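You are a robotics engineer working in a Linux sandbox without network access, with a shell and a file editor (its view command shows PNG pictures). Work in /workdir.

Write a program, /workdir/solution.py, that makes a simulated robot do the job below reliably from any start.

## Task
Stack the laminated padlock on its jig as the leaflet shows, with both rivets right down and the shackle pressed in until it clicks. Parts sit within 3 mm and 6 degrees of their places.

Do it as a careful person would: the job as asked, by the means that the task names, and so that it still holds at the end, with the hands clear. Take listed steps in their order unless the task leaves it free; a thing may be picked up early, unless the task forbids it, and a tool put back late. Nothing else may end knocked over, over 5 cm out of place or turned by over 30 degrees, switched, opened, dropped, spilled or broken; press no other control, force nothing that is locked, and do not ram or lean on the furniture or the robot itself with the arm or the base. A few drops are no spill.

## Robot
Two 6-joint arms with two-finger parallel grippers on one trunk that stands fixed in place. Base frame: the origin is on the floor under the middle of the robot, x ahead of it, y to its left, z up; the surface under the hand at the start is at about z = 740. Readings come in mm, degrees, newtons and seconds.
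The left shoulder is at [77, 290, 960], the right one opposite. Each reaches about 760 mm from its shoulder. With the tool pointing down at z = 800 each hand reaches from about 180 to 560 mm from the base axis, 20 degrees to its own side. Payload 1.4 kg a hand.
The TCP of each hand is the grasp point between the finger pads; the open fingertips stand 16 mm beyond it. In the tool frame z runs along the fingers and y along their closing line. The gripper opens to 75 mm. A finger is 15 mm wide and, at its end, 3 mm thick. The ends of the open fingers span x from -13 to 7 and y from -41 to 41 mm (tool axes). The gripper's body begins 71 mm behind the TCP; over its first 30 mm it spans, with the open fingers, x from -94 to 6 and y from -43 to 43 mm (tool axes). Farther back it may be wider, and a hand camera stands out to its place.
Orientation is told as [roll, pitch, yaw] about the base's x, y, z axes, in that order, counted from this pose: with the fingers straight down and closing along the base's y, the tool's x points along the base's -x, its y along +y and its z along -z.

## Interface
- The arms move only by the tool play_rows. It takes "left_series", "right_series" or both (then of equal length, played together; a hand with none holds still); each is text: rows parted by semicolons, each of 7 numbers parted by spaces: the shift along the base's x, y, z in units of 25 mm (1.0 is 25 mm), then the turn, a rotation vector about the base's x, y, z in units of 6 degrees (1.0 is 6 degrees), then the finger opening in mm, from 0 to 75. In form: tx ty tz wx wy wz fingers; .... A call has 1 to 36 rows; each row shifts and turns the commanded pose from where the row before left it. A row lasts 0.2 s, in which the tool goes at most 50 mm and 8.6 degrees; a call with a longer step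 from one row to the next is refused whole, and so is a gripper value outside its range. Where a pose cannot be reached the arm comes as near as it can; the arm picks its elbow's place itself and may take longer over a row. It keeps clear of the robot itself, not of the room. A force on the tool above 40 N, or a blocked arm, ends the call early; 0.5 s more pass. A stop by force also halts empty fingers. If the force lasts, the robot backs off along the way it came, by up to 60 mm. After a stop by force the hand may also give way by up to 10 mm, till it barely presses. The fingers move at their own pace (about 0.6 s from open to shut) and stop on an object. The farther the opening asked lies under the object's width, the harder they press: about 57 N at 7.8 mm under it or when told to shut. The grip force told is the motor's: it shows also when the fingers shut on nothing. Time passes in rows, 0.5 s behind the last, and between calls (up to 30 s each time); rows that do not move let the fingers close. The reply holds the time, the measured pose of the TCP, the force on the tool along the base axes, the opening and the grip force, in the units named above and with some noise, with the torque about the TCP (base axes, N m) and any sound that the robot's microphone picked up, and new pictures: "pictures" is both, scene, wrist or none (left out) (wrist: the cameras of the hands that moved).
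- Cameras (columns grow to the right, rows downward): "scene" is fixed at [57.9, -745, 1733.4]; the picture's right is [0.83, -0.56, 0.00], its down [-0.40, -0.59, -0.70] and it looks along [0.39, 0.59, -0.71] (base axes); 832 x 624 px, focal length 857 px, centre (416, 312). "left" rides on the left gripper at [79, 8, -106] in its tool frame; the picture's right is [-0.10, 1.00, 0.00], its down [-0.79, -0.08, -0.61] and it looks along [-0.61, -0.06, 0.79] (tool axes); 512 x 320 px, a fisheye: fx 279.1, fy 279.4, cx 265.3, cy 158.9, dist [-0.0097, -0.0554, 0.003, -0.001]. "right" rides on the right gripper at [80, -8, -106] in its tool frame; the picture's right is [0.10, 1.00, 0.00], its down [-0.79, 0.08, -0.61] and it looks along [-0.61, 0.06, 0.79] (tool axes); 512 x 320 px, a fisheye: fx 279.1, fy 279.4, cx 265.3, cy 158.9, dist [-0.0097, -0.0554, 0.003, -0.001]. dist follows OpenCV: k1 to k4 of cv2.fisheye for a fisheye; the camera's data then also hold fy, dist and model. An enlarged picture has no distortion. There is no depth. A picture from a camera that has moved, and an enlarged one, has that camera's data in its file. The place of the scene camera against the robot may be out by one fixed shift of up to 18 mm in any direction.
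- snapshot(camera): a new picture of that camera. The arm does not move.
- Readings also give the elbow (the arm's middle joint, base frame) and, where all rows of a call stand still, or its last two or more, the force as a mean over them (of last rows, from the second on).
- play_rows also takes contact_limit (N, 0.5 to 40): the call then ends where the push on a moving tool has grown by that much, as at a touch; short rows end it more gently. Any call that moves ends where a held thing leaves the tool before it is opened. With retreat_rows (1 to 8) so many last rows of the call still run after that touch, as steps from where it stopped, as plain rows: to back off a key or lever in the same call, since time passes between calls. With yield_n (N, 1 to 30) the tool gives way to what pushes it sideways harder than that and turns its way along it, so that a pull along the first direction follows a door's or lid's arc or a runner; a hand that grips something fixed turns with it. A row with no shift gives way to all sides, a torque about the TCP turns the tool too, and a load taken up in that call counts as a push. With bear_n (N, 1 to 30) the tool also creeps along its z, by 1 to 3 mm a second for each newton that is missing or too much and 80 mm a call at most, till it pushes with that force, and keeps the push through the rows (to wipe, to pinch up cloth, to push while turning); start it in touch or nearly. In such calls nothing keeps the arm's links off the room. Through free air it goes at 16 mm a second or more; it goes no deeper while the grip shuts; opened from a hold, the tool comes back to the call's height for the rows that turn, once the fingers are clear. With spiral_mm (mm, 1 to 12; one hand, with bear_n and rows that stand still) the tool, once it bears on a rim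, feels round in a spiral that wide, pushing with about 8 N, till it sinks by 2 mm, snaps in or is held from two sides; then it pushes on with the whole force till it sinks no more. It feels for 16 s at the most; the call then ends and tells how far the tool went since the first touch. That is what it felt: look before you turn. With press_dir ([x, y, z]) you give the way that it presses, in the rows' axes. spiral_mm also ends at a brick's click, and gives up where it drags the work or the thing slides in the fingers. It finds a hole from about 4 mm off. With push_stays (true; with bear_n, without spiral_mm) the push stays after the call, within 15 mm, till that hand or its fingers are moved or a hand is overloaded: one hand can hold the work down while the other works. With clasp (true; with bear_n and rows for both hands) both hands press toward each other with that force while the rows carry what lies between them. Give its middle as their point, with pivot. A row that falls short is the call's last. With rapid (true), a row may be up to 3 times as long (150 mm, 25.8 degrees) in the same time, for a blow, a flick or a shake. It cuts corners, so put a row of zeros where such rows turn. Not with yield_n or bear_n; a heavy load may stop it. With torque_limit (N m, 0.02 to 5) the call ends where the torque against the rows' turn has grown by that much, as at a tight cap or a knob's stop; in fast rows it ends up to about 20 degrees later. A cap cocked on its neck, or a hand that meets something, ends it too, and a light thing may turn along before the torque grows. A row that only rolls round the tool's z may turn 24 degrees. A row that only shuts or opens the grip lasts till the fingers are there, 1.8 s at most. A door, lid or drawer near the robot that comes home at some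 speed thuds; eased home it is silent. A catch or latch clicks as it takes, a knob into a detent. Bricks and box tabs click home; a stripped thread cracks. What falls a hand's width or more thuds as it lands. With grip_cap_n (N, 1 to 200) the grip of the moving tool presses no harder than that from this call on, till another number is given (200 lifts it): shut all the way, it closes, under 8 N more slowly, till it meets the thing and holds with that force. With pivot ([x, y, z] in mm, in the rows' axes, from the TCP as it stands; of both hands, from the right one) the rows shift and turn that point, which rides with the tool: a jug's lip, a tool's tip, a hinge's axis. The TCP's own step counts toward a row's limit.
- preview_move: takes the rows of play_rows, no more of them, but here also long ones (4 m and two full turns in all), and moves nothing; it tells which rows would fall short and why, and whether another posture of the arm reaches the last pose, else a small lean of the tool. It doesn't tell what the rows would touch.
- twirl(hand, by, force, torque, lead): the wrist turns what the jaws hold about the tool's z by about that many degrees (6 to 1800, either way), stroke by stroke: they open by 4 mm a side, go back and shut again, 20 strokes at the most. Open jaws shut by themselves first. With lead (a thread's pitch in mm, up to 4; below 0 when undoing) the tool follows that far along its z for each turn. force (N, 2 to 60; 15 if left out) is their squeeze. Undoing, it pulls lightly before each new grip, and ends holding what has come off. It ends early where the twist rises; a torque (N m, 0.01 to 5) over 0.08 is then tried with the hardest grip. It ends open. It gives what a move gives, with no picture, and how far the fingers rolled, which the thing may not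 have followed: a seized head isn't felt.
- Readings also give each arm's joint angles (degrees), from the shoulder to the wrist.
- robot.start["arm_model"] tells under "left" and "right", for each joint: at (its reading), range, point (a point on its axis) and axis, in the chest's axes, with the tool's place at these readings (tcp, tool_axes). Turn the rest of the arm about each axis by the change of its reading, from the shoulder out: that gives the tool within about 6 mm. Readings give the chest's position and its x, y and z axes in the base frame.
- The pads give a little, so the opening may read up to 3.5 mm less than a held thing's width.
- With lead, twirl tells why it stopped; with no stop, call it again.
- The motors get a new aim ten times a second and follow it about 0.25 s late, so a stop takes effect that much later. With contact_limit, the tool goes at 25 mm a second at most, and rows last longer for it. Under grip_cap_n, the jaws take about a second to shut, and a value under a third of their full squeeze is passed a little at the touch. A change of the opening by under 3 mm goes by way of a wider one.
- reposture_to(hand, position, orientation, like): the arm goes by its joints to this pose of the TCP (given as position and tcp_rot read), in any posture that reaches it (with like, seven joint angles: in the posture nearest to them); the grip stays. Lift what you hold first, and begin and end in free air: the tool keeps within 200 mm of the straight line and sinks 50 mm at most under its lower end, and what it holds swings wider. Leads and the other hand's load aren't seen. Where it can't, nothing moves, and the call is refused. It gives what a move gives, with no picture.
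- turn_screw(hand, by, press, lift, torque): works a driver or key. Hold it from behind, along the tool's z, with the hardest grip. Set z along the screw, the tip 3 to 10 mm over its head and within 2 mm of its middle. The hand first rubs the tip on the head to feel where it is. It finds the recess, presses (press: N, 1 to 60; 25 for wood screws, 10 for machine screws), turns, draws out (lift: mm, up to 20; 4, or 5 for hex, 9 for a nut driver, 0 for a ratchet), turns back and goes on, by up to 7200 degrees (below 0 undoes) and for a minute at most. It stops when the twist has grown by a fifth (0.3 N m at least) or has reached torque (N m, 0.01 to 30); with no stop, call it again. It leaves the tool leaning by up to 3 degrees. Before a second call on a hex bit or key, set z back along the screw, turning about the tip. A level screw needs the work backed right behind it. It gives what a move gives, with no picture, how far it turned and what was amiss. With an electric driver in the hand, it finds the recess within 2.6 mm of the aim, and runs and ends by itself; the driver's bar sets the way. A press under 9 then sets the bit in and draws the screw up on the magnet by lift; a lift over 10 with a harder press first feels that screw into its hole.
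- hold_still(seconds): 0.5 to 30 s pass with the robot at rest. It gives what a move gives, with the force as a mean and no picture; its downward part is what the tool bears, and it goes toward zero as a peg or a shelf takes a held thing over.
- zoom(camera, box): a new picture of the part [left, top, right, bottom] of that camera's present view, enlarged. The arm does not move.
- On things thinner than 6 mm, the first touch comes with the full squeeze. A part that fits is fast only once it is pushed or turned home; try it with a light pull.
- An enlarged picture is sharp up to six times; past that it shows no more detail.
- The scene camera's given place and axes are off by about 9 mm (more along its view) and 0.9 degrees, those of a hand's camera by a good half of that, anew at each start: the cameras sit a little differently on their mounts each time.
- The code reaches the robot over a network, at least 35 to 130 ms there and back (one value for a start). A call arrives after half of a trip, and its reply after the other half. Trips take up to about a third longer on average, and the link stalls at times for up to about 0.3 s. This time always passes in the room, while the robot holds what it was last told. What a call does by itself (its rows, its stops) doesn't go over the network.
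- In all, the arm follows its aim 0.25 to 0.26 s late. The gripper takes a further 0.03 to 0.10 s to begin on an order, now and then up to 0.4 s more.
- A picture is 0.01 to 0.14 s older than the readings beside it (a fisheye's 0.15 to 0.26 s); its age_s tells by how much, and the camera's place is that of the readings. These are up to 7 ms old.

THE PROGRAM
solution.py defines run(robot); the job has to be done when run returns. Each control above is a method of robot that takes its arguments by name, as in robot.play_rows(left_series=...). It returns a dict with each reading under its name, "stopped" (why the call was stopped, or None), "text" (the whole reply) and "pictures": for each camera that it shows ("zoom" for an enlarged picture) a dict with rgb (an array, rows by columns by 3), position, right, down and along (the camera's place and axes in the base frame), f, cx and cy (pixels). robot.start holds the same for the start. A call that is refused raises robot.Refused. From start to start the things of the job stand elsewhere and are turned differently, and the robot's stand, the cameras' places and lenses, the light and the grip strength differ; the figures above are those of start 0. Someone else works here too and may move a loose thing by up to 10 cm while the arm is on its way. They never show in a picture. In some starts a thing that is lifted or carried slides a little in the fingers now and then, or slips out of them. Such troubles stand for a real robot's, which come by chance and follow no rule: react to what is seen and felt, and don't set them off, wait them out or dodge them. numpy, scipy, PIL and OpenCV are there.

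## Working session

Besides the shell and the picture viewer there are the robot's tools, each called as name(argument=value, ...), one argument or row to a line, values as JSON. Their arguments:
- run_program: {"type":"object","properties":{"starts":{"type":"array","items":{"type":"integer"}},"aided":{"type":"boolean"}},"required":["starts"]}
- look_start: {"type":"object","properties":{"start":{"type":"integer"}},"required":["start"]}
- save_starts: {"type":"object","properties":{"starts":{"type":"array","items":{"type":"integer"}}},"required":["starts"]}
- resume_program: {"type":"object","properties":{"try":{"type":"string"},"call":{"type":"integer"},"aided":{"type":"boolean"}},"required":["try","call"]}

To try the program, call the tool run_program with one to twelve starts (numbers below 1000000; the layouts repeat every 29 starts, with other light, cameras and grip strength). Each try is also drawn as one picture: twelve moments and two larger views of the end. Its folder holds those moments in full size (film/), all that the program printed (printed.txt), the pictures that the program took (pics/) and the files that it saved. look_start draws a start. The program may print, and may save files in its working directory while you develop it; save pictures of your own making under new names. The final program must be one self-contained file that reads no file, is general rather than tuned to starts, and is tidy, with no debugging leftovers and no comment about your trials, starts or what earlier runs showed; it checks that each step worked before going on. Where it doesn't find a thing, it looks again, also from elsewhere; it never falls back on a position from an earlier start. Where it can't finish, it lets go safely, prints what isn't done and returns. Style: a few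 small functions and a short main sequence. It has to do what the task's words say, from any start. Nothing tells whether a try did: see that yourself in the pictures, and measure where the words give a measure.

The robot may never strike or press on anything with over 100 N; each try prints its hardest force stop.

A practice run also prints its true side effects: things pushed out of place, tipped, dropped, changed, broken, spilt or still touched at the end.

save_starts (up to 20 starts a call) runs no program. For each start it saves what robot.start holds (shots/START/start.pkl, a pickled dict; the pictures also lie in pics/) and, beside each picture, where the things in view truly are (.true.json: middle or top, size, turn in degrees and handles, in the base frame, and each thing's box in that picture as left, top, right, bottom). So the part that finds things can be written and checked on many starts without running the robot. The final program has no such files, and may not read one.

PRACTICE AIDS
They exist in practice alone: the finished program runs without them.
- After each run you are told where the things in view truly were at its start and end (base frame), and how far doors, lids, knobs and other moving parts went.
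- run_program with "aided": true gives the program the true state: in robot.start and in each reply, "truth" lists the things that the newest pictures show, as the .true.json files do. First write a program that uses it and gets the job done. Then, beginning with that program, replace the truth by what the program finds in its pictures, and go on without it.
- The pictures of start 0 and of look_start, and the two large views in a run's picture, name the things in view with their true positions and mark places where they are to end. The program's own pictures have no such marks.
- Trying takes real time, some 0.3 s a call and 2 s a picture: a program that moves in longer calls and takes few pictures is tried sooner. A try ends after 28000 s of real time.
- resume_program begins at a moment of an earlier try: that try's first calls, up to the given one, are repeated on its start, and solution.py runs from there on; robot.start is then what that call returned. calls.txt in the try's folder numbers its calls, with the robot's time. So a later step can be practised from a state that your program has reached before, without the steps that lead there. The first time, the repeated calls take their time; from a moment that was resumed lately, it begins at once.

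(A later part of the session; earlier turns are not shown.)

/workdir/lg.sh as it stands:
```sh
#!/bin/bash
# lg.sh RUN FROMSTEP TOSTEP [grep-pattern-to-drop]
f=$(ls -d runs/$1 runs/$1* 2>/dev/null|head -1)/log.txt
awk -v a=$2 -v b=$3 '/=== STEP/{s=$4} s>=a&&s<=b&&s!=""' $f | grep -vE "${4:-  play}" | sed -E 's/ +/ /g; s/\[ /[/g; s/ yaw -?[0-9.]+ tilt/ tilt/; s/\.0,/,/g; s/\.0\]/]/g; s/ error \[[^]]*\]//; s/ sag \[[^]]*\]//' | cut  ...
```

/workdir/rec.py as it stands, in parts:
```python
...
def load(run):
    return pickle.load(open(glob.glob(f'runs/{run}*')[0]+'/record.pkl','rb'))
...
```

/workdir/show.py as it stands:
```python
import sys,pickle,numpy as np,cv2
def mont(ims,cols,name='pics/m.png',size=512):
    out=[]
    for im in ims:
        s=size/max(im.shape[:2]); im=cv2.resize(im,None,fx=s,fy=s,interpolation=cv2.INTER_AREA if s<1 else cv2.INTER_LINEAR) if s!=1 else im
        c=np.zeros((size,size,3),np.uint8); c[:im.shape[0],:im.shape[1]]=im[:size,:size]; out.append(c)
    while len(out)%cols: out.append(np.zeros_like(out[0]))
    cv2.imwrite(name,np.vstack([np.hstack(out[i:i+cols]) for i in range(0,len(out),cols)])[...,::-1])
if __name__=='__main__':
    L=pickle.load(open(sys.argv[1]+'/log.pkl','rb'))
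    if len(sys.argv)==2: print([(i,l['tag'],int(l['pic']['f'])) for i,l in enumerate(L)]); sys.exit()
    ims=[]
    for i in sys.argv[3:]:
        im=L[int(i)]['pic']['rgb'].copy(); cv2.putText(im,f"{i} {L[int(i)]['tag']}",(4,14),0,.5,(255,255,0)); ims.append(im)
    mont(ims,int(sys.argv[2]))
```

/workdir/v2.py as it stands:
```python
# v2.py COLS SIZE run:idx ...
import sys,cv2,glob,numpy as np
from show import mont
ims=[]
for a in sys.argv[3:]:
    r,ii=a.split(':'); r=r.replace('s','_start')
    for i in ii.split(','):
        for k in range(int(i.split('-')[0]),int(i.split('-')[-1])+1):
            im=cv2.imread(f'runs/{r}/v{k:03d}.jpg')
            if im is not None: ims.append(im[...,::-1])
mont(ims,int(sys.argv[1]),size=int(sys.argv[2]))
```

```bash
cd /workdir; ./lg.sh 033_start4 2 2 '  play| settle|feed' | head -60
```

```text
[102] === STEP 2 cpu 46 t 131.4 49.9
[102] plan lock cylinder right direct cost 0.0 own lean 20 tool [20.00 -0.00 -0.43] open 26.8 foot 7.0
[105] locate 0.75 doubt 6.2 [-1.66 -3.92 -0.53 -0.11 0.13 -0.37] twist 0.000
[105] PIC 45 overlook
[106] locate 0.61 doubt 1.2 [-0.25 -0.11 0.22 0.12 -0.03 0.09] twist -0.027
[106] refit lock cylinder 0.02 [-0.10 0.08 -0.00 0.00 -0.00 -0.00] 0.08 [0.49 -7.09 0.02 1.97 2.02 -0.05]
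[106] PIC 46 lock cylinder at [4.64 -122.28 -2.50 -0.00 -0.00 1.22] TRUE [538, -182, 758] tilt 0 z [748, 768]
[106] TROUBLE the lock cylinder is not seen where it was
[112] locate 0.76 doubt 6.2 [0.35 -0.53 -0.38 0.18 -0.15 0.14] twist -0.031
[112] PIC 47 overlook
[112] sightings [([535, -192, 756], 0.6), ([495, -225, 756], 0.11)]
[113] scrutinise lock cylinder 0.60 [535.06 -192.75 755.60] borne 0.64 [534.83 -192.80 755.90] 3 free 0.64 [535.05 -192.80 755.64] 2
[113] PIC 48 lock cylinder 0.60 [535.06 -192.75 755.60] tilt 0 TRUE [538, -182, 758] tilt 0 z [748, 768]
[113] sightings [([441, -279, 750], 0.06), ([454, -280, 756], 0.1), ([467, -259, 757], 0.17), ([448, -148, 756], 0.19), ([456, -149, 756], 0.19), ([457, -130, 749], 0.17)
[114] scrutinise lock cylinder 0.61 [534.98 -192.69 755.60] borne 0.65 [534.86 -192.73 755.79] 2 free 0.65 [535.33 -192.72 755.20] 2
[114] PIC 49 lock cylinder 0.61 [534.98 -192.69 755.60] tilt 0 TRUE [538, -182, 758] tilt 0 z [748, 768]
[115] scrutinise lock cylinder 0.17 [560.39 -151.68 756.00] borne 0.24 [574.74 -152.08 756.46] 86 free 0.23 [568.25 -153.19 762.59] 86
[115] PIC 50 lock cylinder 0.20 [574.74 -152.08 756.46] tilt 86 TRUE [538, -182, 758] tilt 0 z [748, 768]
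[116] scrutinise lock cylinder 0.20 [609.84 -323.81 749.40] borne 0.25 [627.65 -334.76 750.74] 77 free 0.29 [616.03 -329.95 760.37] 76
[116] PIC 51 lock cylinder 0.21 [627.65 -334.76 750.74] tilt 77 TRUE [538, -182, 758] tilt 0 z [748, 768]
[116] plan lock cylinder right direct cost 1.1 own lean 30 tool [30.00 -0.00 -0.02] open 26.8 foot 7.0
[118] locate 0.73 doubt 6.2 [0.53 2.70 1.36 -0.74 -0.28 -0.17] twist -0.030
[118] PIC 52 overlook
[119] locate 0.69 doubt 1.2 [-1.25 -0.78 -2.78 -0.03 0.33 -0.00] twist -0.023
[119] refit lock cylinder 0.63 [0.25 0.20 0.00 0.01 -0.01 -0.11] 0.64 [0.17 0.14 0.07 1.20 -0.90 -1.08]
[119] PIC 53 lock cylinder at [33.67 -134.01 -2.50 0.01 -0.01 1.52] TRUE [538, -182, 758] tilt 0 z [748, 768]
[122] locate 0.71 doubt 2.0 [0.22 0.76 0.65 0.06 -0.11 0.10] twist -0.022
[122] refit lock cylinder 0.70 [0.01 -0.01 0.00 0.00 -0.00 -0.05] 0.72 [-0.06 -0.03 0.07 0.75 -0.87 -0.70]
[122] PIC 54 lock cylinder at [33.69 -134.02 -2.50 0.01 -0.01 1.47] TRUE [538, -182, 758] tilt 0 z [748, 768]
[128] locate 0.69 doubt 2.0 [-0.30 -0.04 -0.41 -0.00 0.10 0.04] twist -0.021
[128] refit lock cylinder 0.64 [0.10 0.05 0.01 0.01 -0.00 -0.00] 0.67 [-0.52 -0.06 0.34 0.25 -0.62 -0.19]
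[128] PIC 55 lock cylinder at [33.79 -133.96 -2.48 0.02 -0.01 1.47] TRUE [538, -182, 758] tilt 0 z [748, 768]
[129] gripped 14.4 [-0.46 -0.65 0.03 -0.08 -0.10 0.27]
[134] SABOTAGE lock cylinder
[134] TROUBLE dropped on purpose
[140] locate 0.75 doubt 6.2 [0.02 1.76 1.57 1.26 0.03 0.24] twist -0.020
[140] PIC 56 overlook
[140] sightings [([520, -175, 756], 0.34), ([493, -228, 757], 0.1)]
[141] scrutinise lock cylinder 0.66 [519.84 -173.92 756.00] borne 0.64 [519.86 -173.91 756.05] 90 free 0.70 [520.91 -173.43 754.37] 90
[141] PIC 57 lock cylinder 0.66 [519.84 -173.92 756.00] tilt 90 TRUE [520, -164, 756] tilt 90 z [745, 767]
[141] plan lock cylinder right rough cost 16.5 own lean 45 tool [45.00 -0.00 -0.68] open 26.8 foot 10.5
[143] locate 0.71 doubt 6.2 [1.33 -4.13 -4.29 -2.71 0.10 -1.28] twist -0.024
[143] PIC 58 overlook
[144] locate 0.65 doubt 1.2 [-0.17 0.04 -0.01 0.20 -0.13 0.03] twist -0.026
[144] refit lock cylinder 0.65 [0.56 0.13 0.02 0.00 -0.00 -0.45] 0.68 [0.11 0.08 0.26 -0.04 0.15 -1.04]
[144] PIC 59 lock cylinder at [25.80 -115.67 5.42 127.02 0.58 -127.01] TRUE [520, -164, 756] tilt 90 z [745, 767]
[148] locate 0.68 doubt 2.0 [-0.48 2.24 -0.25 0.06 -0.21 0.19] twist -0.027
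[148] refit lock cylinder 0.64 [0.11 0.04 0.01 0.00 -0.02 -0.05] 0.65 [-0.32 -0.04 0.19 0.89 -0.31 -0.72]
[148] PIC 60 lock cylinder at [25.91 -115.64 5.43 127.07 0.52 -127.02] TRUE [520, -164, 756] tilt 90 z [745, 767]
[154] locate 0.62 doubt 2.1 [-0.60 -0.05 0.41 -0.03 0.23 0.09] twist -0.027
[154] refit lock cylinder 0.66 [0.33 -0.08 0.04 0.00 -0.01 -0.92] 0.68 [-0.21 -0.08 0.16 -0.19 -0.50 -1.11]
[154] PIC 61 lock cylinder at [26.25 -115.83 5.47 -127.09 0.50 127.01] TRUE [520, -164, 756] tilt 90 z [745, 767]
[156] locate 0.61 doubt 1.3 [0.40 -0.94 -0.02 -0.02 0.03 -0.07] twist -0.027
[156] refit lock cylinder 0.65 [-0.03 -0.01 0.03 -0.00 -0.01 -0.23] 0.67 [-0.89 -0.02 0.18 -0.16 -0.30 -0.26]
[156] PIC 62 lock cylinder at [26.22 -115.87 5.50 -126.99 0.76 126.88] TRUE [520, -164, 756] tilt 90 z [745, 767]
[159] gripped 14.6 [-1.08 -0.02 0.41 -0.68 -0.54 0.32]
[160] lay down lock cylinder cost 4.6 [364.66 -223.58 741.50] [-30.00 0.00 -0.00] part tilt 15
[162] locate 0.57 doubt 6.2 [6.66 10.49 9.76 2.15 0.38 -1.67] twist -0.027
[162] PIC 63 overlook
[169] locate 0.77 doubt 6.2 [-6.03 -11.25 -7.60 -1.32 -0.54 2.13] twist -0.038
```

```bash
cd /workdir; ./lg.sh 033_start4 2 2 '  play| settle|feed' | sed -n 61,105p
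```

```text
[169] PIC 64 overlook
[169] sightings [([368, -221, 749], 0.67)]
[170] scrutinise lock cylinder 0.60 [367.28 -220.79 749.00] borne 0.60 [367.24 -220.78 749.14] 1 free 0.67 [369.31 -221.14 746.53] 1
[170] PIC 65 lock cylinder 0.60 [367.28 -220.79 749.00] tilt 0 TRUE [372, -215, 750] tilt 0 z [740, 760]
[170] sightings [([297, -293, 749], 0.04), ([276, -290, 749], 0.03), ([281, -336, 749], 0.03), ([266, -227, 749], 0.04), ([276, -246, 749], 0.07), ([260, -247, 749], 0.04
[171] scrutinise lock cylinder 0.61 [367.39 -220.75 749.00] borne 0.60 [367.37 -220.76 749.12] 1 free 0.67 [369.26 -221.07 746.73] 1
[171] PIC 66 lock cylinder 0.61 [367.39 -220.75 749.00] tilt 0 TRUE [372, -215, 750] tilt 0 z [740, 760]
[172] scrutinise lock cylinder 0.13 [476.14 -260.57 756.00] borne 0.18 [484.26 -260.39 758.41] 44 free 0.19 [481.35 -259.77 760.83] 44
[172] PIC 67 lock cylinder 0.14 [484.26 -260.39 758.41] tilt 44 TRUE [372, -215, 750] tilt 0 z [740, 760]
[173] scrutinise lock cylinder 0.18 [443.32 -148.53 753.80] borne 0.20 [438.42 -148.92 756.36] 36 free 0.20 [442.00 -148.27 752.83] 36
[173] PIC 68 lock cylinder 0.18 [443.32 -148.53 753.80] tilt 90 TRUE [372, -215, 750] tilt 0 z [740, 760]
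[173] plan lock cylinder right direct cost 0.0 own lean 20 tool [20.00 -0.00 0.27] open 26.8 foot 7.0
[175] locate 0.73 doubt 6.2 [-3.03 2.67 1.73 0.96 0.20 0.24] twist -0.030
[175] PIC 69 overlook
[176] locate 0.55 doubt 1.2 [0.34 -0.01 0.46 -0.03 -0.09 0.02] twist -0.031
[176] refit lock cylinder 0.62 [0.42 -0.18 -0.00 0.00 -0.01 -0.00] 0.67 [0.93 -0.12 -0.41 0.26 -0.79 0.21]
[176] PIC 70 lock cylinder at [-132.86 -167.26 -9.10 0.00 -0.01 1.92] TRUE [372, -215, 750] tilt 0 z [740, 760]
[178] locate 0.57 doubt 2.1 [6.41 -0.60 -5.71 -0.15 -1.08 -0.19] twist -0.032
[178] refit lock cylinder 0.29 [1.35 -1.65 0.01 0.01 -0.00 0.04] 0.37 [1.52 -1.73 -0.37 2.71 -6.39 0.31]
[178] PIC 71 lock cylinder at [-132.86 -167.26 -9.10 0.00 -0.01 1.92] TRUE [372, -215, 750] tilt 0 z [740, 760]
[178] TROUBLE the lock cylinder is not seen where it was
[184] locate 0.78 doubt 6.2 [-4.85 -0.15 4.87 0.42 0.81 0.14] twist -0.030
[184] PIC 72 overlook
[184] sightings [([368, -221, 749], 0.65), ([487, -227, 756], 0.1)]
[185] scrutinise lock cylinder 0.61 [367.20 -220.90 749.00] borne 0.63 [367.32 -220.92 749.12] 1 free 0.67 [368.88 -220.84 747.21] 1
[185] PIC 73 lock cylinder 0.61 [367.20 -220.90 749.00] tilt 0 TRUE [372, -215, 750] tilt 0 z [740, 760]
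[185] sightings [([294, -299, 749], 0.04), ([298, -292, 749], 0.04), ([289, -278, 749], 0.04), ([275, -247, 749], 0.07), ([264, -229, 749], 0.05), ([266, -251, 749], 0.05
[186] scrutinise lock cylinder 0.61 [367.26 -220.87 749.00] borne 0.62 [367.36 -220.88 749.08] 1 free 0.68 [369.07 -220.80 746.97] 1
[186] PIC 74 lock cylinder 0.61 [367.26 -220.87 749.00] tilt 0 TRUE [372, -215, 750] tilt 0 z [740, 760]
[187] scrutinise lock cylinder 0.13 [477.29 -258.00 756.00] borne 0.17 [475.39 -258.21 757.46] 74 free 0.17 [477.20 -258.31 755.95] 74
[187] PIC 75 lock cylinder 0.13 [477.29 -258.00 756.00] tilt 90 TRUE [372, -215, 750] tilt 0 z [740, 760]
[188] scrutinise lock cylinder 0.14 [525.22 -259.61 756.00] borne 0.19 [523.37 -259.07 757.67] 70 free 0.19 [525.34 -259.19 756.22] 70
[188] PIC 76 lock cylinder 0.15 [523.37 -259.07 757.67] tilt 70 TRUE [372, -215, 750] tilt 0 z [740, 760]
[188] plan lock cylinder right direct cost 0.0 own lean 20 tool [20.00 0.00 0.34] open 26.8 foot 7.0
[190] locate 0.72 doubt 6.2 [-1.96 1.11 0.25 -0.20 0.39 -0.03] twist -0.029
[190] PIC 77 overlook
[191] locate 0.53 doubt 1.2 [0.28 -0.01 0.38 -0.06 -0.08 0.04] twist -0.030
[191] refit lock cylinder 0.60 [0.56 -0.16 0.00 0.00 -0.00 -0.01] 0.67 [0.98 -0.11 -0.29 0.15 -0.82 0.10]
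[191] PIC 78 lock cylinder at [-132.32 -167.28 -9.40 0.16 -0.82 2.09] TRUE [372, -215, 750] tilt 0 z [740, 760]
[194] locate 0.66 doubt 2.0 [8.72 -1.41 -6.05 -0.05 -0.50 0.00] twist -0.030
[194] refit lock cylinder 0.26 [0.84 -2.63 0.01 0.02 0.00 0.04] 0.36 [2.79 -2.02 -0.20 2.88 -5.02 0.08]
[194] PIC 79 lock cylinder at [-132.32 -167.28 -9.40 0.16 -0.82 2.09] TRUE [372, -215, 750] tilt 0 z [740, 760]
[194] TROUBLE the lock cylinder is not seen where it was
[200] locate 0.76 doubt 6.2 [-7.86 1.14 5.21 0.28 0.39 -0.09] twist -0.029
[200] PIC 80 overlook
```

```bash
cd /workdir; python v2.py 4 380 033s4:69-72
```

```text
(no output)
```

View /workdir/pics/m.png

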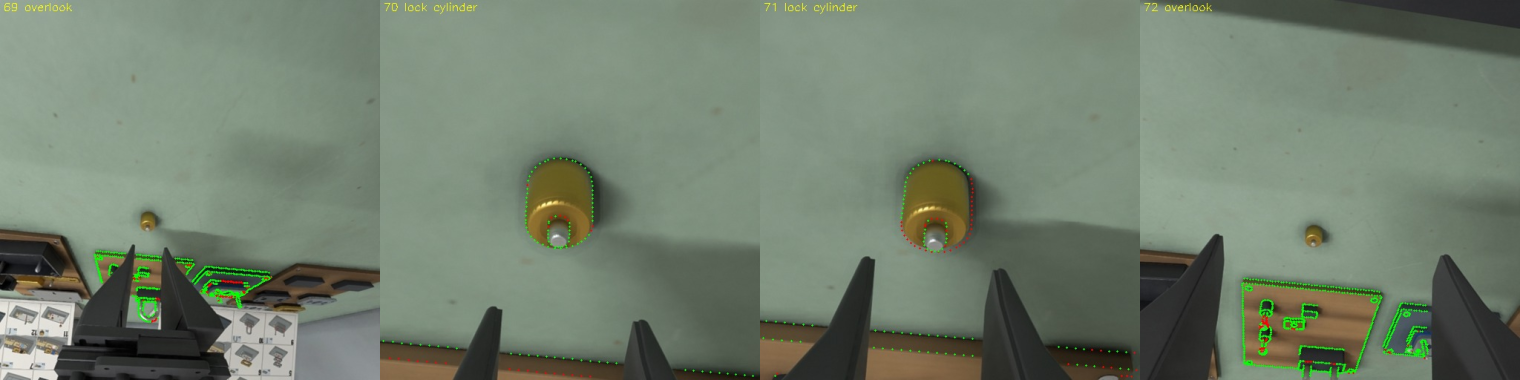

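```bash
cd /workdir; ./lg.sh 033_start10 10 10 '  play| settle| locate|overlook|sightings|scrutinise| refit' | awk '/SABOTAGE/{p=1} p' | grep -v "feed [1-9] \|feed 1[0-9] " | head -50
```

```text
[648] SABOTAGE shackle
[648] TROUBLE dropped on purpose
[655] PIC 219 shackle 0.06 [569.49 -170.08 777.95] tilt 1 TRUE [606, -276, 750] tilt 79 z [739, 762]
[656] PIC 220 shackle 0.59 [616.97 -263.45 750.77] tilt 79 TRUE [606, -276, 750] tilt 79 z [739, 762]
[657] PIC 221 shackle 0.61 [616.95 -263.57 750.74] tilt 79 TRUE [606, -276, 750] tilt 79 z [739, 762]
[658] PIC 222 shackle 0.17 [564.00 -139.06 752.80] tilt 90 TRUE [606, -276, 750] tilt 79 z [739, 762]
[658] plan shackle right rough cost 16.5 own lean 44 tool [35.00 -1.34 -37.85] open 54.4 foot 37.6
[661] PIC 224 shackle at [125.63 -248.04 -5.63 -93.06 34.22 114.10] TRUE [606, -276, 750] tilt 79 z [739, 762]
[663] PIC 225 shackle at [125.57 -248.01 -5.73 -93.02 34.03 114.30] TRUE [606, -276, 750] tilt 79 z [739, 762]
[669] PIC 226 shackle at [126.78 -247.10 -4.27 -93.37 33.85 114.23] TRUE [606, -276, 750] tilt 79 z [739, 762]
[670] gripped 42.2 [0.51 -0.74 0.16 -0.21 0.12 0.43]
[671] lay down shackle cost 11.0 [378.40 -206.86 741.50] [36.00 0.00 -80.00] part tilt 80
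[681] PIC 229 shackle 0.76 [376.38 -208.20 746.19] tilt 90 TRUE [368, -216, 745] tilt 90 z [740, 749]
[681] plan shackle right direct cost 6.8 own lean 55 tool [-35.00 0.00 99.59] open 54.4 foot 28.5
[684] PIC 231 shackle at [-132.31 -200.90 -4.41 -75.75 64.86 75.75] TRUE [368, -216, 745] tilt 90 z [740, 749]
[686] PIC 232 shackle at [-132.37 -201.58 -4.63 -75.63 61.13 74.20] TRUE [368, -216, 745] tilt 90 z [740, 749]
[688] PIC 233 shackle at [-132.05 -201.70 -4.65 -75.78 61.02 74.34] TRUE [368, -216, 745] tilt 90 z [740, 749]
[689] gripped 42.4 [0.92 0.73 -0.82 -0.19 -0.08 0.06]
[692] PIC 235 shackle at [-9.26 -8.40 60.49 -2.35 1.21 -1.19] TRUE [498, -54, 843] tilt 3 z [809, 876]
[693] feed 0 gap 11.5 [2.28 -0.15 -36.48 0.56 -0.30 0.08] lag [-2.88 -0.32 4.40]
[696] PIC 236 shackle at [-0.44 2.29 41.93 -0.10 0.34 -0.14] TRUE [507, -45, 824] tilt 1 z [791, 857]
[699] PIC 237 shackle at [-1.90 0.74 38.41 0.26 -0.11 -0.06] TRUE [507, -47, 820] tilt 1 z [787, 853]
[702] PIC 238 shackle at [-1.10 -0.83 33.53 -0.03 0.10 -0.14] TRUE [508, -48, 815] tilt 1 z [782, 848]
[710] release at [3.77 2.03 14.40 1.28 -4.28 -0.19]
[712] PIC 239 shackle at [-2.24 -0.63 51.58 -0.53 6.09 0.26] TRUE [507, -48, 833] tilt 7 z [800, 866]
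[713] feed 0 gap 16.5 [-1.37 -0.68 -41.45 -0.19 0.46 -0.12] lag [-2.37 -1.62 -1.54]
[718] PIC 240 shackle at [0.62 -2.97 43.06 0.06 -0.25 -0.42] TRUE [506, -50, 825] tilt 1 z [792, 858]
[721] PIC 241 shackle at [-1.66 -1.14 38.66 -0.22 -0.23 -0.28] TRUE [506, -48, 821] tilt 1 z [788, 853]
[724] PIC 242 shackle at [0.88 0.58 38.28 -0.16 0.04 -0.15] TRUE [507, -47, 820] tilt 1 z [788, 853]
[727] PIC 243 shackle at [1.42 0.73 34.67 0.02 0.19 -0.11] TRUE [507, -47, 817] tilt 1 z [784, 850]
[730] PIC 244 shackle at [1.58 0.59 31.73 0.35 0.04 -0.00] TRUE [507, -47, 814] tilt 1 z [781, 847]
[737] release at [2.78 1.47 13.98 1.39 -3.87 -0.47]
[739] PIC 245 shackle at [-1.66 -0.27 52.13 -0.89 0.38 -0.20] TRUE [504, -47, 834] tilt 1 z [801, 867]
[740] feed 0 gap 16.1 [-1.91 -1.77 -41.14 0.00 0.45 -0.13] lag [-1.22 0.58 5.82]
[743] PIC 246 shackle at [-1.90 0.17 44.05 -0.11 0.09 0.05] TRUE [504, -47, 826] tilt 1 z [793, 859]
[746] PIC 247 shackle at [-3.82 -1.41 37.17 -0.20 0.19 -0.50] TRUE [504, -49, 819] tilt 1 z [786, 852]
[749] PIC 248 shackle at [1.76 -0.49 31.63 0.54 0.54 0.00] TRUE [507, -48, 814] tilt 1 z [781, 847]
[756] release at [2.90 1.84 14.19 1.55 -3.16 -0.15]
[758] PIC 249 shackle at [-1.65 -1.45 53.36 -0.47 0.10 -0.60] TRUE [505, -49, 835] tilt 1 z [803, 868]
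[759] feed 0 gap 15.4 [-0.17 -1.06 -40.39 -0.05 0.41 -0.12] lag [-2.33 -0.60 3.53]
[762] PIC 250 shackle at [0.69 0.29 44.44 -0.10 0.36 0.12] TRUE [507, -47, 827] tilt 1 z [794, 859]
[765] PIC 251 shackle at [1.23 0.23 37.63 0.24 0.08 0.02] TRUE [507, -47, 820] tilt 1 z [787, 853]
[768] PIC 252 shackle at [1.29 0.12 34.28 0.39 0.28 0.11] TRUE [507, -47, 816] tilt 1 z [783, 849]
[776] release at [2.79 1.75 14.23 1.63 -3.54 -0.10]
[778] PIC 253 shackle at [-1.77 -1.83 53.86 -0.62 0.35 -0.32] TRUE [504, -49, 836] tilt 1 z [803, 868]
[779] feed 0 gap 15.0 [-0.31 -0.86 -40.00 -0.02 0.37 0.02] lag [-2.63 -0.74 3.16]
[782] PIC 254 shackle at [-0.19 -0.10 44.58 -0.16 0.19 -0.11] TRUE [506, -47, 827] tilt 1 z [794, 859]
[785] PIC 255 shackle at [-1.48 0.00 38.70 -0.18 -0.08 -0.30] TRUE [506, -47, 821] tilt 1 z [788, 853]
[788] PIC 256 shackle at [2.13 -0.15 33.39 0.30 0.43 0.12] TRUE [508, -47, 815] tilt 2 z [782, 848]
[796] release at [2.73 2.15 14.67 1.65 -3.30 -0.02]
```

```bash
cd /workdir; python - <<'EOF'
import pickle,numpy as np
np.set_printoptions(precision=2,suppress=True,linewidth=200)
R,S=pickle.load(open('runs/033_start10/record.pkl','rb'))
for n in range(698,711):
    name,k,r=R[n]
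    if name=='play_rows': print(n+1,np.array(r['right_position']),np.array(r['right_tcp_rot']),'F',r['right_wrist_force'],'M',r['right_moment'],np.array(r['right_joint angles']).round())
EOF
python v2.py 4 380 033s10:235,238,239,244
```

```text
700 [497.5 -51.4 824.3] [  2.3 -53.3  -1.9] F [-0.8, -1.3, 0.7] M [-0.03, 0.01, -0.03] [ 37.  34.   0. 111. -13. 118.  25.]
701 [498.2 -51.6 820.4] [  2.3 -53.3  -1.8] F [-1.0, 0.1, -0.1] M [-0.05, 0.03, -0.06] [ 36.  35.   0. 111. -14. 118.  25.]
703 [498.4 -51.3 815.9] [  2.2 -53.1  -1.7] F [-1.3, -0.8, -0.6] M [0.0, 0.02, -0.01] [ 36.  36.   0. 111. -14. 118.  25.]
704 [501.7 -50.1 812.5] [  2.  -54.7  -1.9] F [-4.1, -1.4, 5.0] M [-0.1, 0.05, 0.0] [ 37.  37.   0. 112. -17. 119.  24.]
705 [502.  -49.9 812.4] [  1.8 -54.7  -1.6] F [-3.7, -0.6, 3.7] M [-0.12, 0.04, -0.01] [ 37.  37.   0. 111. -17. 119.  24.]
706 [502.1 -49.8 812.4] [  1.9 -54.8  -1.7] F [-4.1, -0.1, 4.7] M [-0.12, 0.06, -0.01] [ 37.  37.   0. 112. -17. 119.  24.]
707 [502.1 -49.8 812.2] [  2.3 -55.3  -2. ] F [-2.5, -0.9, 5.6] M [-0.09, 0.09, 0.05] [ 37.  37.   0. 112. -18. 119.  24.]
708 [501.6 -49.6 812. ] [  3.2 -56.1  -2.8] F [-3.0, -0.8, 5.6] M [-0.14, 0.08, 0.05] [ 37.  37.   0. 113. -20. 119.  24.]
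709 [500.8 -49.9 811.7] [  4.1 -56.9  -3.6] F [-1.9, -0.2, 5.5] M [-0.14, 0.05, 0.09] [ 37.  37.   0. 114. -22. 119.  24.]
710 [500.4 -49.6 811.6] [  5.  -57.6  -4.4] F [-0.8, -0.5, 7.0] M [-0.14, 0.05, 0.07] [ 37.  37.   0. 115. -24. 120.  24.]
711 [497.9 -51.3 839.3] [  1.9 -52.8  -1.4] F [0.1, 0.2, -1.7] M [0.07, 0.01, 0.0] [ 36.  32.   0. 110.  -9. 118.  25.]
```

View /workdir/pics/m.png

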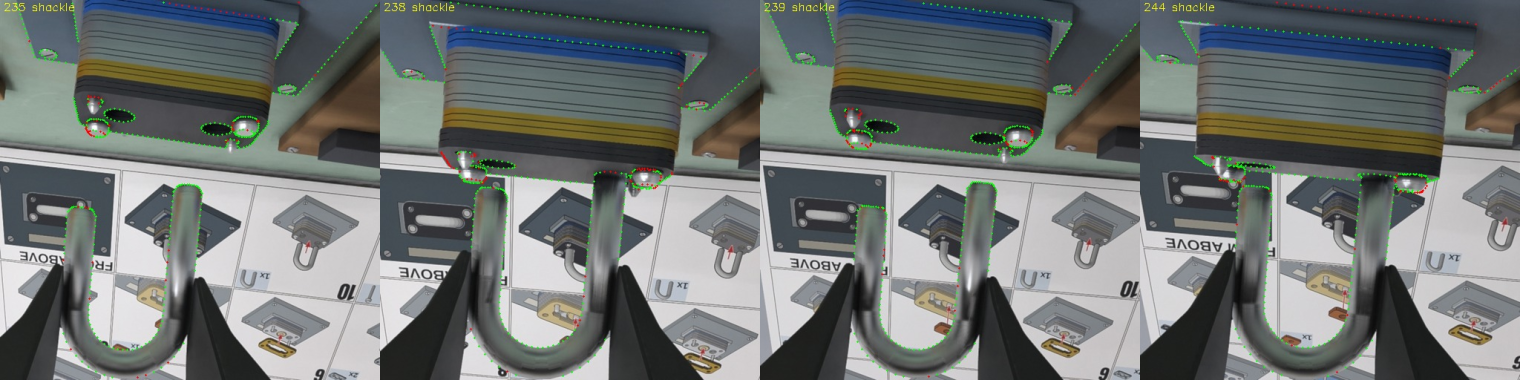

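```bash
cd /workdir; ./lg.sh 033_start10 10 10 '  play| settle| locate|overlook|sightings|scrutinise| refit|feed| at \[|release' | tail -n +14 | awk '{k=$0; if ($2=="PIC" && $5+0<0.36) next; print}' | head -40; echo; ./lg.sh 033_start6 10 10 '  play| settle| locate|overlook|sightings|scrutinise| refit|feed| at \[|release' | awk '{k=$0; if ($2=="PIC" && $5+0<0.36) next; print}' | head -70
```

```text
[681] plan shackle right direct cost 6.8 own lean 55 tool [-35.00 0.00 99.59] open 54.4 foot 28.5
[689] gripped 42.4 [0.92 0.73 -0.82 -0.19 -0.08 0.06]
[866] TROUBLE the shackle does not go in
[1078] TROUBLE the shackle does not go in
[1079] lay down shackle cost 11.1 [377.65 -146.86 741.50] [-30.00 0.00 100.00] part tilt 84
[1090] PIC 331 shackle 0.66 [379.17 -145.36 746.19] tilt 90 TRUE [372, -153, 745] tilt 90 z [740, 749]
[1090] plan shackle right direct cost 6.8 own lean 55 tool [-35.00 0.00 99.91] open 54.4 foot 28.5
[1111] gripped 42.3 [1.14 0.76 -1.07 -1.48 0.48 -0.47]
[1241] TROUBLE stopped in row 2 (right hand): the held thing left the tool; the commanded pose is now the measured one
[1314] PIC 425 shackle 0.50 [612.79 83.76 758.69] tilt 85 TRUE [656, -202, 745] tilt 90 z [740, 749]
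[1315] PIC 426 shackle 0.48 [611.95 75.86 759.59] tilt 80 TRUE [656, -202, 745] tilt 90 z [740, 749]
[1315] plan shackle left rough cost 18.3 own lean 89 tool [35.00 -0.09 -9.27] open 20.3 foot 60.3
[1319] TROUBLE the shackle is not seen where it was
[1345] PIC 441 shackle 0.40 [461.37 82.83 770.04] tilt 82 TRUE [656, -202, 745] tilt 90 z [740, 749]
[1347] PIC 443 shackle 0.38 [461.93 79.28 769.33] tilt 82 TRUE [656, -202, 745] tilt 90 z [740, 749]
[1372] PIC 456 shackle 0.41 [527.46 82.61 765.59] tilt 90 TRUE [656, -202, 745] tilt 90 z [740, 749]
[1386] PIC 466 shackle 0.37 [526.10 174.74 769.02] tilt 79 TRUE [656, -202, 745] tilt 90 z [740, 749]
[1428] PIC 491 shackle 0.41 [462.72 75.64 766.15] tilt 84 TRUE [656, -202, 745] tilt 90 z [740, 749]
[1439] PIC 497 shackle 0.40 [459.61 83.67 767.07] tilt 81 TRUE [656, -202, 745] tilt 90 z [740, 749]
[1445] PIC 502 shackle 0.38 [462.74 72.96 768.34] tilt 80 TRUE [656, -202, 745] tilt 90 z [740, 749]
[1446] PIC 503 shackle 0.38 [461.04 82.75 770.35] tilt 80 TRUE [656, -202, 745] tilt 90 z [740, 749]
[1481] PIC 526 shackle 0.43 [597.29 52.34 773.03] tilt 45 TRUE [656, -202, 745] tilt 90 z [740, 749]
[1487] PIC 531 shackle 0.44 [597.92 52.30 772.38] tilt 48 TRUE [656, -202, 745] tilt 90 z [740, 749]
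[1507] FAILED Traceback (most recent call last):
 File "solution.py", line 1369, in run
 fit_part(bench, step)
 ~~~~~~~~^^^^^^^^^^^^^
 File "solution.py", line 1328, in fit_part
 recover(bench, bench.hand, step, attempt)
 ~~~~~~~^^^^^^^^^^^^^^^^^^^^^^^^^^^^^^^^^^
 File "solution.py", line 1320, in recover
 bench.search(step.part, place, seats if norm((step.part.T - step.seat())[:2, 3]) < 25 else [], attempt - 1)
 ~~~~~~~~~~~~^^^^^^^^^^^^^^^^^^^^^^^^^^^^^^^^^^^^^^^^^^^^^^^^^^^^^^^^^^^^^^^^^^^^^^^^^^^^^^^^^^^^^^^^^^^^^^^
 File "solution.py", line 1041, in search
 raise Failure(f'the {part.name} is not found')
<run_path>.Failure: the shackle is not found

[1508] END cpu 881

[804] === STEP 10 cpu 226 t 771.4 1051.6
[804] plan shackle right direct cost 0.5 own lean 20 tool [20.00 2.29 4.69] open 54.4 foot 34.0
[814] gripped 42.5 [-0.44 -0.18 -1.25 -0.08 0.19 0.15]
[819] SABOTAGE shackle
[819] TROUBLE dropped on purpose
[833] PIC 263 shackle 0.60 [578.40 -140.02 759.06] tilt 54 TRUE [556, -132, 759] tilt 54 z [732, 785]
[834] PIC 264 shackle 0.55 [580.03 -139.32 756.88] tilt 55 TRUE [556, -132, 759] tilt 54 z [732, 785]
[835] plan shackle right rough cost 17.5 own lean 54 tool [15.00 -0.13 -13.16] open 20.3 foot 58.2
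[847] TROUBLE stopped in row 3 (right hand): the held thing left the tool; the commanded pose is now the measured one
[855] PIC 272 shackle 0.46 [605.28 59.50 764.97] tilt 86 TRUE [565, -121, 751] tilt 80 z [739, 762]
[856] PIC 273 shackle 0.70 [584.96 -128.33 751.57] tilt 81 TRUE [565, -121, 751] tilt 80 z [739, 762]
[856] plan shackle right rough cost 19.4 own lean 69 tool [25.00 0.48 56.07] open 20.3 foot 57.8
[879] gripped 8.6 [-1.13 -0.32 0.04 0.09 -0.48 0.16]
[880] lay down shackle cost 22.6 [400.63 -241.86 741.50] [6.00 0.00 -90.00] part tilt 71
[894] PIC 282 shackle 0.58 [403.49 -224.05 746.20] tilt 90 TRUE [373, -199, 745] tilt 90 z [740, 749]
[896] plan shackle right rough cost 14.4 own lean 75 tool [15.00 -0.00 -11.79] open 54.4 foot 40.6
[920] gripped 42.2 [0.36 -0.85 0.23 -0.36 -0.84 0.15]
[921] lay down shackle cost 8.4 [400.63 -241.86 741.50] [18.00 0.00 -80.00] part tilt 88
[933] PIC 293 shackle 0.61 [397.66 -241.53 746.19] tilt 90 TRUE [368, -214, 745] tilt 90 z [740, 749]
[934] PIC 294 shackle 0.56 [397.57 -241.41 746.37] tilt 90 TRUE [368, -214, 745] tilt 90 z [740, 749]
[935] plan shackle right direct cost 6.8 own lean 55 tool [-35.00 0.00 100.05] open 54.4 foot 28.5
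[958] gripped 42.0 [1.29 1.18 -0.72 0.01 0.13 -0.09]
[1177] TROUBLE the shackle does not go in
[1360] TROUBLE stopped in row 8 (right hand): the held thing left the tool; the commanded pose is now the measured one
[1383] PIC 417 shackle 0.62 [609.02 -277.28 752.80] tilt 90 TRUE [575, -268, 753] tilt 90 z [748, 758]
[1384] plan shackle right rough cost 17.4 own lean 90 tool [20.00 -0.03 -2.94] open 20.3 foot 59.9
[1400] gripped 10.0 [0.16 -0.72 0.73 0.23 -1.01 0.08]
[1401] lay down shackle cost 7.2 [395.64 -182.06 741.50] [18.00 0.00 10.00] part tilt 90
[1414] PIC 427 shackle 0.74 [397.97 -184.02 746.19] tilt 90 TRUE [373, -157, 745] tilt 90 z [740, 749]
[1414] plan shackle right direct cost 6.9 own lean 55 tool [-35.00 0.00 102.32] open 54.4 foot 28.5
[1439] gripped 41.8 [1.11 1.38 -0.69 -0.08 0.08 -0.15]
[1665] TROUBLE the shackle does not go in
[1829] TROUBLE stopped in row 4 (right hand): the held thing left the tool; the commanded pose is now the measured one
[1841] PIC 545 shackle 0.53 [659.75 -173.87 746.21] tilt 90 TRUE [638, -171, 745] tilt 90 z [740, 750]
[1842] PIC 546 shackle 0.39 [646.11 -174.94 750.68] tilt 82 TRUE [638, -171, 745] tilt 90 z [740, 750]
[1843] plan shackle right rough cost 21.3 own lean 50 tool [40.00 0.12 12.29] open 20.3 foot 14.6
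[1855] TROUBLE the shackle is not seen where it was
[1912] PIC 591 shackle 0.36 [577.25 57.38 775.57] tilt 86 TRUE [638, -171, 745] tilt 90 z [740, 750]
[1918] PIC 595 shackle 0.39 [597.29 61.61 768.24] tilt 90 TRUE [638, -171, 745] tilt 90 z [740, 750]
[1936] PIC 606 shackle 0.52 [611.74 55.05 759.74] tilt 79 TRUE [638, -171, 745] tilt 90 z [740, 750]
[1938] plan shackle left rough cost 19.1 own lean 87 tool [35.00 -0.16 -16.48] open 20.3 foot 60.7
[1941] TROUBLE the shackle is not seen where it was
[1955] PIC 617 shackle 0.50 [611.53 61.64 759.35] tilt 87 TRUE [638, -171, 745] tilt 90 z [740, 750]
[1956] PIC 618 shackle 0.52 [604.54 56.20 766.99] tilt 84 TRUE [638, -171, 745] tilt 90 z [740, 750]
[1957] plan shackle left rough cost 18.6 own lean 89 tool [35.00 0.17 16.79] open 20.3 foot 59.4
[1960] TROUBLE the shackle is not seen where it was
[1960] FAILED Traceback (most recent call last):
 File "solution.py", line 1369, in run
 fit_part(bench, step)
 ~~~~~~~~^^^^^^^^^^^^^
 File "solution.py", line 1337, in fit_part
 raise Failure(f'the {step.part.name} could not be fitted')
<run_path>.Failure: the shackle could not be fitted

[1961] END cpu 708
```

```bash
cd /workdir; F='  play| settle|overlook|sightings|scrutinise|feed|release'; ./lg.sh 033_start19 10 10 "$F" | awk '/SABOTAGE/{p=1} p' | awk '{if ($2=="PIC" && $4!="at" && $4+0<0.4) next; print}' | head -36; echo;  ./lg.sh 033_start10 5 5 "$F" | head -12; echo; ./lg.sh 033_start15 10 10 "$F" | awk '/SABOTAGE/{p=1} p' | awk '{if ($2=="PIC" && $4!="at" && $4+0<0.4) next; print}' | head -16
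```

```text
[603] SABOTAGE shackle
[603] TROUBLE dropped on purpose
[609] locate 0.69 doubt 6.2 [1.43 -2.72 1.34 -0.43 -0.13 0.13] twist -0.042
[615] locate 0.69 doubt 3.5 [-0.10 0.69 0.61 0.29 0.45 -0.03] twist -0.042
[621] locate 0.69 doubt 6.0 [0.67 -2.27 -1.16 -0.62 -0.97 -0.14] twist -0.042
[625] plan shackle right rough cost 16.9 own lean 75 tool [15.00 1.79 78.55] open 54.4 foot 34.4
[627] locate 0.71 doubt 6.2 [-1.25 4.02 1.30 0.86 1.39 0.75] twist -0.042
[628] locate 0.54 doubt 1.2 [-0.09 0.10 -0.10 0.09 0.08 0.06] twist -0.042
[628] refit shackle 0.16 [2.29 -0.52 -0.00 -0.00 -0.00 1.96] 0.43 [3.65 -6.35 -0.32 -2.17 0.86 -0.60]
[628] TROUBLE the shackle is not seen where it was
[634] locate 0.71 doubt 6.2 [0.38 1.18 -0.79 1.01 0.23 -0.58] twist -0.043
[638] plan shackle right rough cost 16.9 own lean 74 tool [15.00 1.79 77.34] open 54.4 foot 34.5
[640] locate 0.73 doubt 6.2 [-0.19 -3.33 0.71 -1.01 -0.26 0.14] twist -0.043
[641] locate 0.58 doubt 1.2 [0.04 0.26 -0.25 0.09 0.05 0.02] twist -0.043
[641] refit shackle 0.29 [2.12 -1.81 -0.01 -0.01 0.00 0.49] 0.46 [3.69 -1.38 -0.89 -0.84 1.06 0.43]
[641] TROUBLE the shackle is not seen where it was
[647] locate 0.79 doubt 6.2 [0.65 -1.29 -0.76 -0.17 -0.66 -0.35] twist -0.043
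[651] plan shackle right rough cost 16.9 own lean 75 tool [15.00 1.71 78.11] open 54.4 foot 34.4
[653] locate 0.71 doubt 6.2 [-0.86 3.00 0.97 0.04 0.56 0.64] twist -0.043
[654] locate 0.55 doubt 1.2 [-0.04 0.19 -0.23 0.06 0.03 0.03] twist -0.043
[654] refit shackle 0.20 [3.23 -0.72 0.00 -0.00 0.00 -0.13] 0.41 [4.20 -4.16 -1.82 -1.37 2.26 -0.53]
[654] TROUBLE the shackle is not seen where it was
[660] locate 0.76 doubt 6.2 [0.22 -0.99 0.64 0.42 -0.16 -0.32] twist -0.043
[664] plan shackle right rough cost 16.8 own lean 75 tool [15.00 1.05 77.51] open 54.4 foot 34.5
[666] locate 0.72 doubt 6.2 [0.01 -1.27 -0.31 -0.46 0.20 -0.05] twist -0.044
[667] locate 0.56 doubt 1.2 [0.04 0.26 -0.32 0.12 0.05 0.01] twist -0.044
[667] refit shackle 0.23 [2.05 -1.94 -0.01 -0.02 0.01 2.54] 0.45 [4.20 -2.82 -0.05 -0.94 1.59 0.35]
[667] TROUBLE the shackle is not seen where it was
[673] locate 0.77 doubt 6.2 [0.74 2.44 -0.31 0.22 -0.24 -0.12] twist -0.044
[677] plan shackle right rough cost 16.6 own lean 75 tool [15.00 -0.00 77.97] open 54.4 foot 34.4
[679] locate 0.71 doubt 6.2 [-1.10 -2.56 0.35 -0.35 0.23 0.11] twist -0.044
[680] locate 0.55 doubt 1.2 [0.08 0.45 -0.58 0.12 0.06 -0.04] twist -0.044
[680] refit shackle 0.50 [-1.79 -0.08 0.04 0.02 0.03 -0.07] 0.57 [-1.80 -0.15 0.29 0.57 -0.06 -0.07]
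[682] locate 0.55 doubt 1.9 [0.36 -0.33 0.68 0.12 -0.00 0.14] twist -0.044
[682] refit shackle 0.53 [-0.06 0.11 -0.00 0.07 0.01 0.17] 0.55 [0.08 0.43 -0.42 0.38 0.16 0.15]
[688] locate 0.52 doubt 1.8 [-0.35 0.81 -0.82 0.15 0.07 -0.01] twist -0.044

[298] === STEP 5 cpu 96 t 365.4 285.7
[298] plan latch plate left direct cost 2.2 own lean 40 tool [40.00 -0.86 0.11] open 75.0 foot -1.0
[300] locate 0.73 doubt 6.2 [-3.12 1.98 -10.26 2.38 1.07 0.74] twist 0.031
[301] locate 0.32 doubt 1.2 [-6.90 -3.53 9.42 -0.92 -2.09 -0.90] twist 0.032
[301] refit latch plate 0.18 [0.01 0.54 0.00 0.01 -0.00 -0.48] 0.28 [-8.35 1.87 -0.50 0.99 -4.81 -2.39]
[301] PIC 113 latch plate at [80.69 212.08 7.38 -0.86 0.24 -0.61] TRUE [590, 166, 760] tilt 0 z [758, 763]
[301] TROUBLE the latch plate is not seen where it was
[307] locate 0.75 doubt 6.2 [6.96 -4.42 10.06 -3.03 -2.14 0.07] twist 0.032
[308] PIC 115 latch plate 0.71 [589.54 177.98 760.50] tilt 1 TRUE [590, 166, 760] tilt 0 z [758, 763]
[308] plan latch plate left direct cost 2.2 own lean 40 tool [40.00 0.49 1.15] open 75.0 foot -1.0
[310] locate 0.65 doubt 6.2 [-2.21 0.09 3.61 0.19 0.40 -0.99] twist 0.032
[311] locate 0.84 doubt 1.2 [-0.30 -0.93 -0.52 0.61 -0.03 -0.37] twist 0.031

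[844] SABOTAGE shackle
[844] TROUBLE dropped on purpose
[850] locate 0.68 doubt 6.2 [-0.78 3.86 -0.43 -0.25 0.80 -0.08] twist -0.040
[854] plan shackle right rough cost 19.2 own lean 70 tool [30.00 -0.38 -41.09] open 20.3 foot 58.4
[856] locate 0.64 doubt 6.2 [0.61 -2.20 -2.34 0.20 0.18 -0.17] twist -0.040
[857] locate 0.53 doubt 1.2 [0.58 -0.20 -0.70 -0.13 -0.02 -0.02] twist -0.040
[857] refit shackle 0.31 [0.84 2.01 -0.00 -0.00 0.01 -0.85] 0.38 [0.69 0.78 -0.71 -3.49 -5.47 -2.64]
[857] TROUBLE the shackle is not seen where it was
[863] locate 0.70 doubt 6.2 [0.90 2.29 4.86 0.18 -1.06 0.28] twist -0.040
[865] plan shackle right rough cost 19.1 own lean 71 tool [30.00 -0.36 -38.83] open 20.3 foot 58.4
[867] locate 0.62 doubt 6.2 [-0.62 -4.12 -3.80 0.01 1.05 -0.51] twist -0.040
[868] locate 0.52 doubt 1.2 [0.63 -0.12 -0.80 -0.18 -0.01 -0.04] twist -0.040
[868] refit shackle 0.24 [-0.61 -1.39 -0.00 0.02 -0.01 -0.28] 0.49 [2.71 2.91 -2.55 0.10 1.80 -0.33]
[871] locate 0.52 doubt 2.1 [0.59 -0.74 -0.05 -0.12 -0.00 -0.06] twist -0.040
[871] refit shackle 0.49 [0.02 0.27 -0.02 0.01 -0.02 -0.12] 0.68 [1.57 -1.24 -1.91 -0.88 1.24 -0.87]
[877] locate 0.49 doubt 2.1 [-0.02 -0.02 -0.09 0.08 0.12 -0.28] twist -0.040
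```

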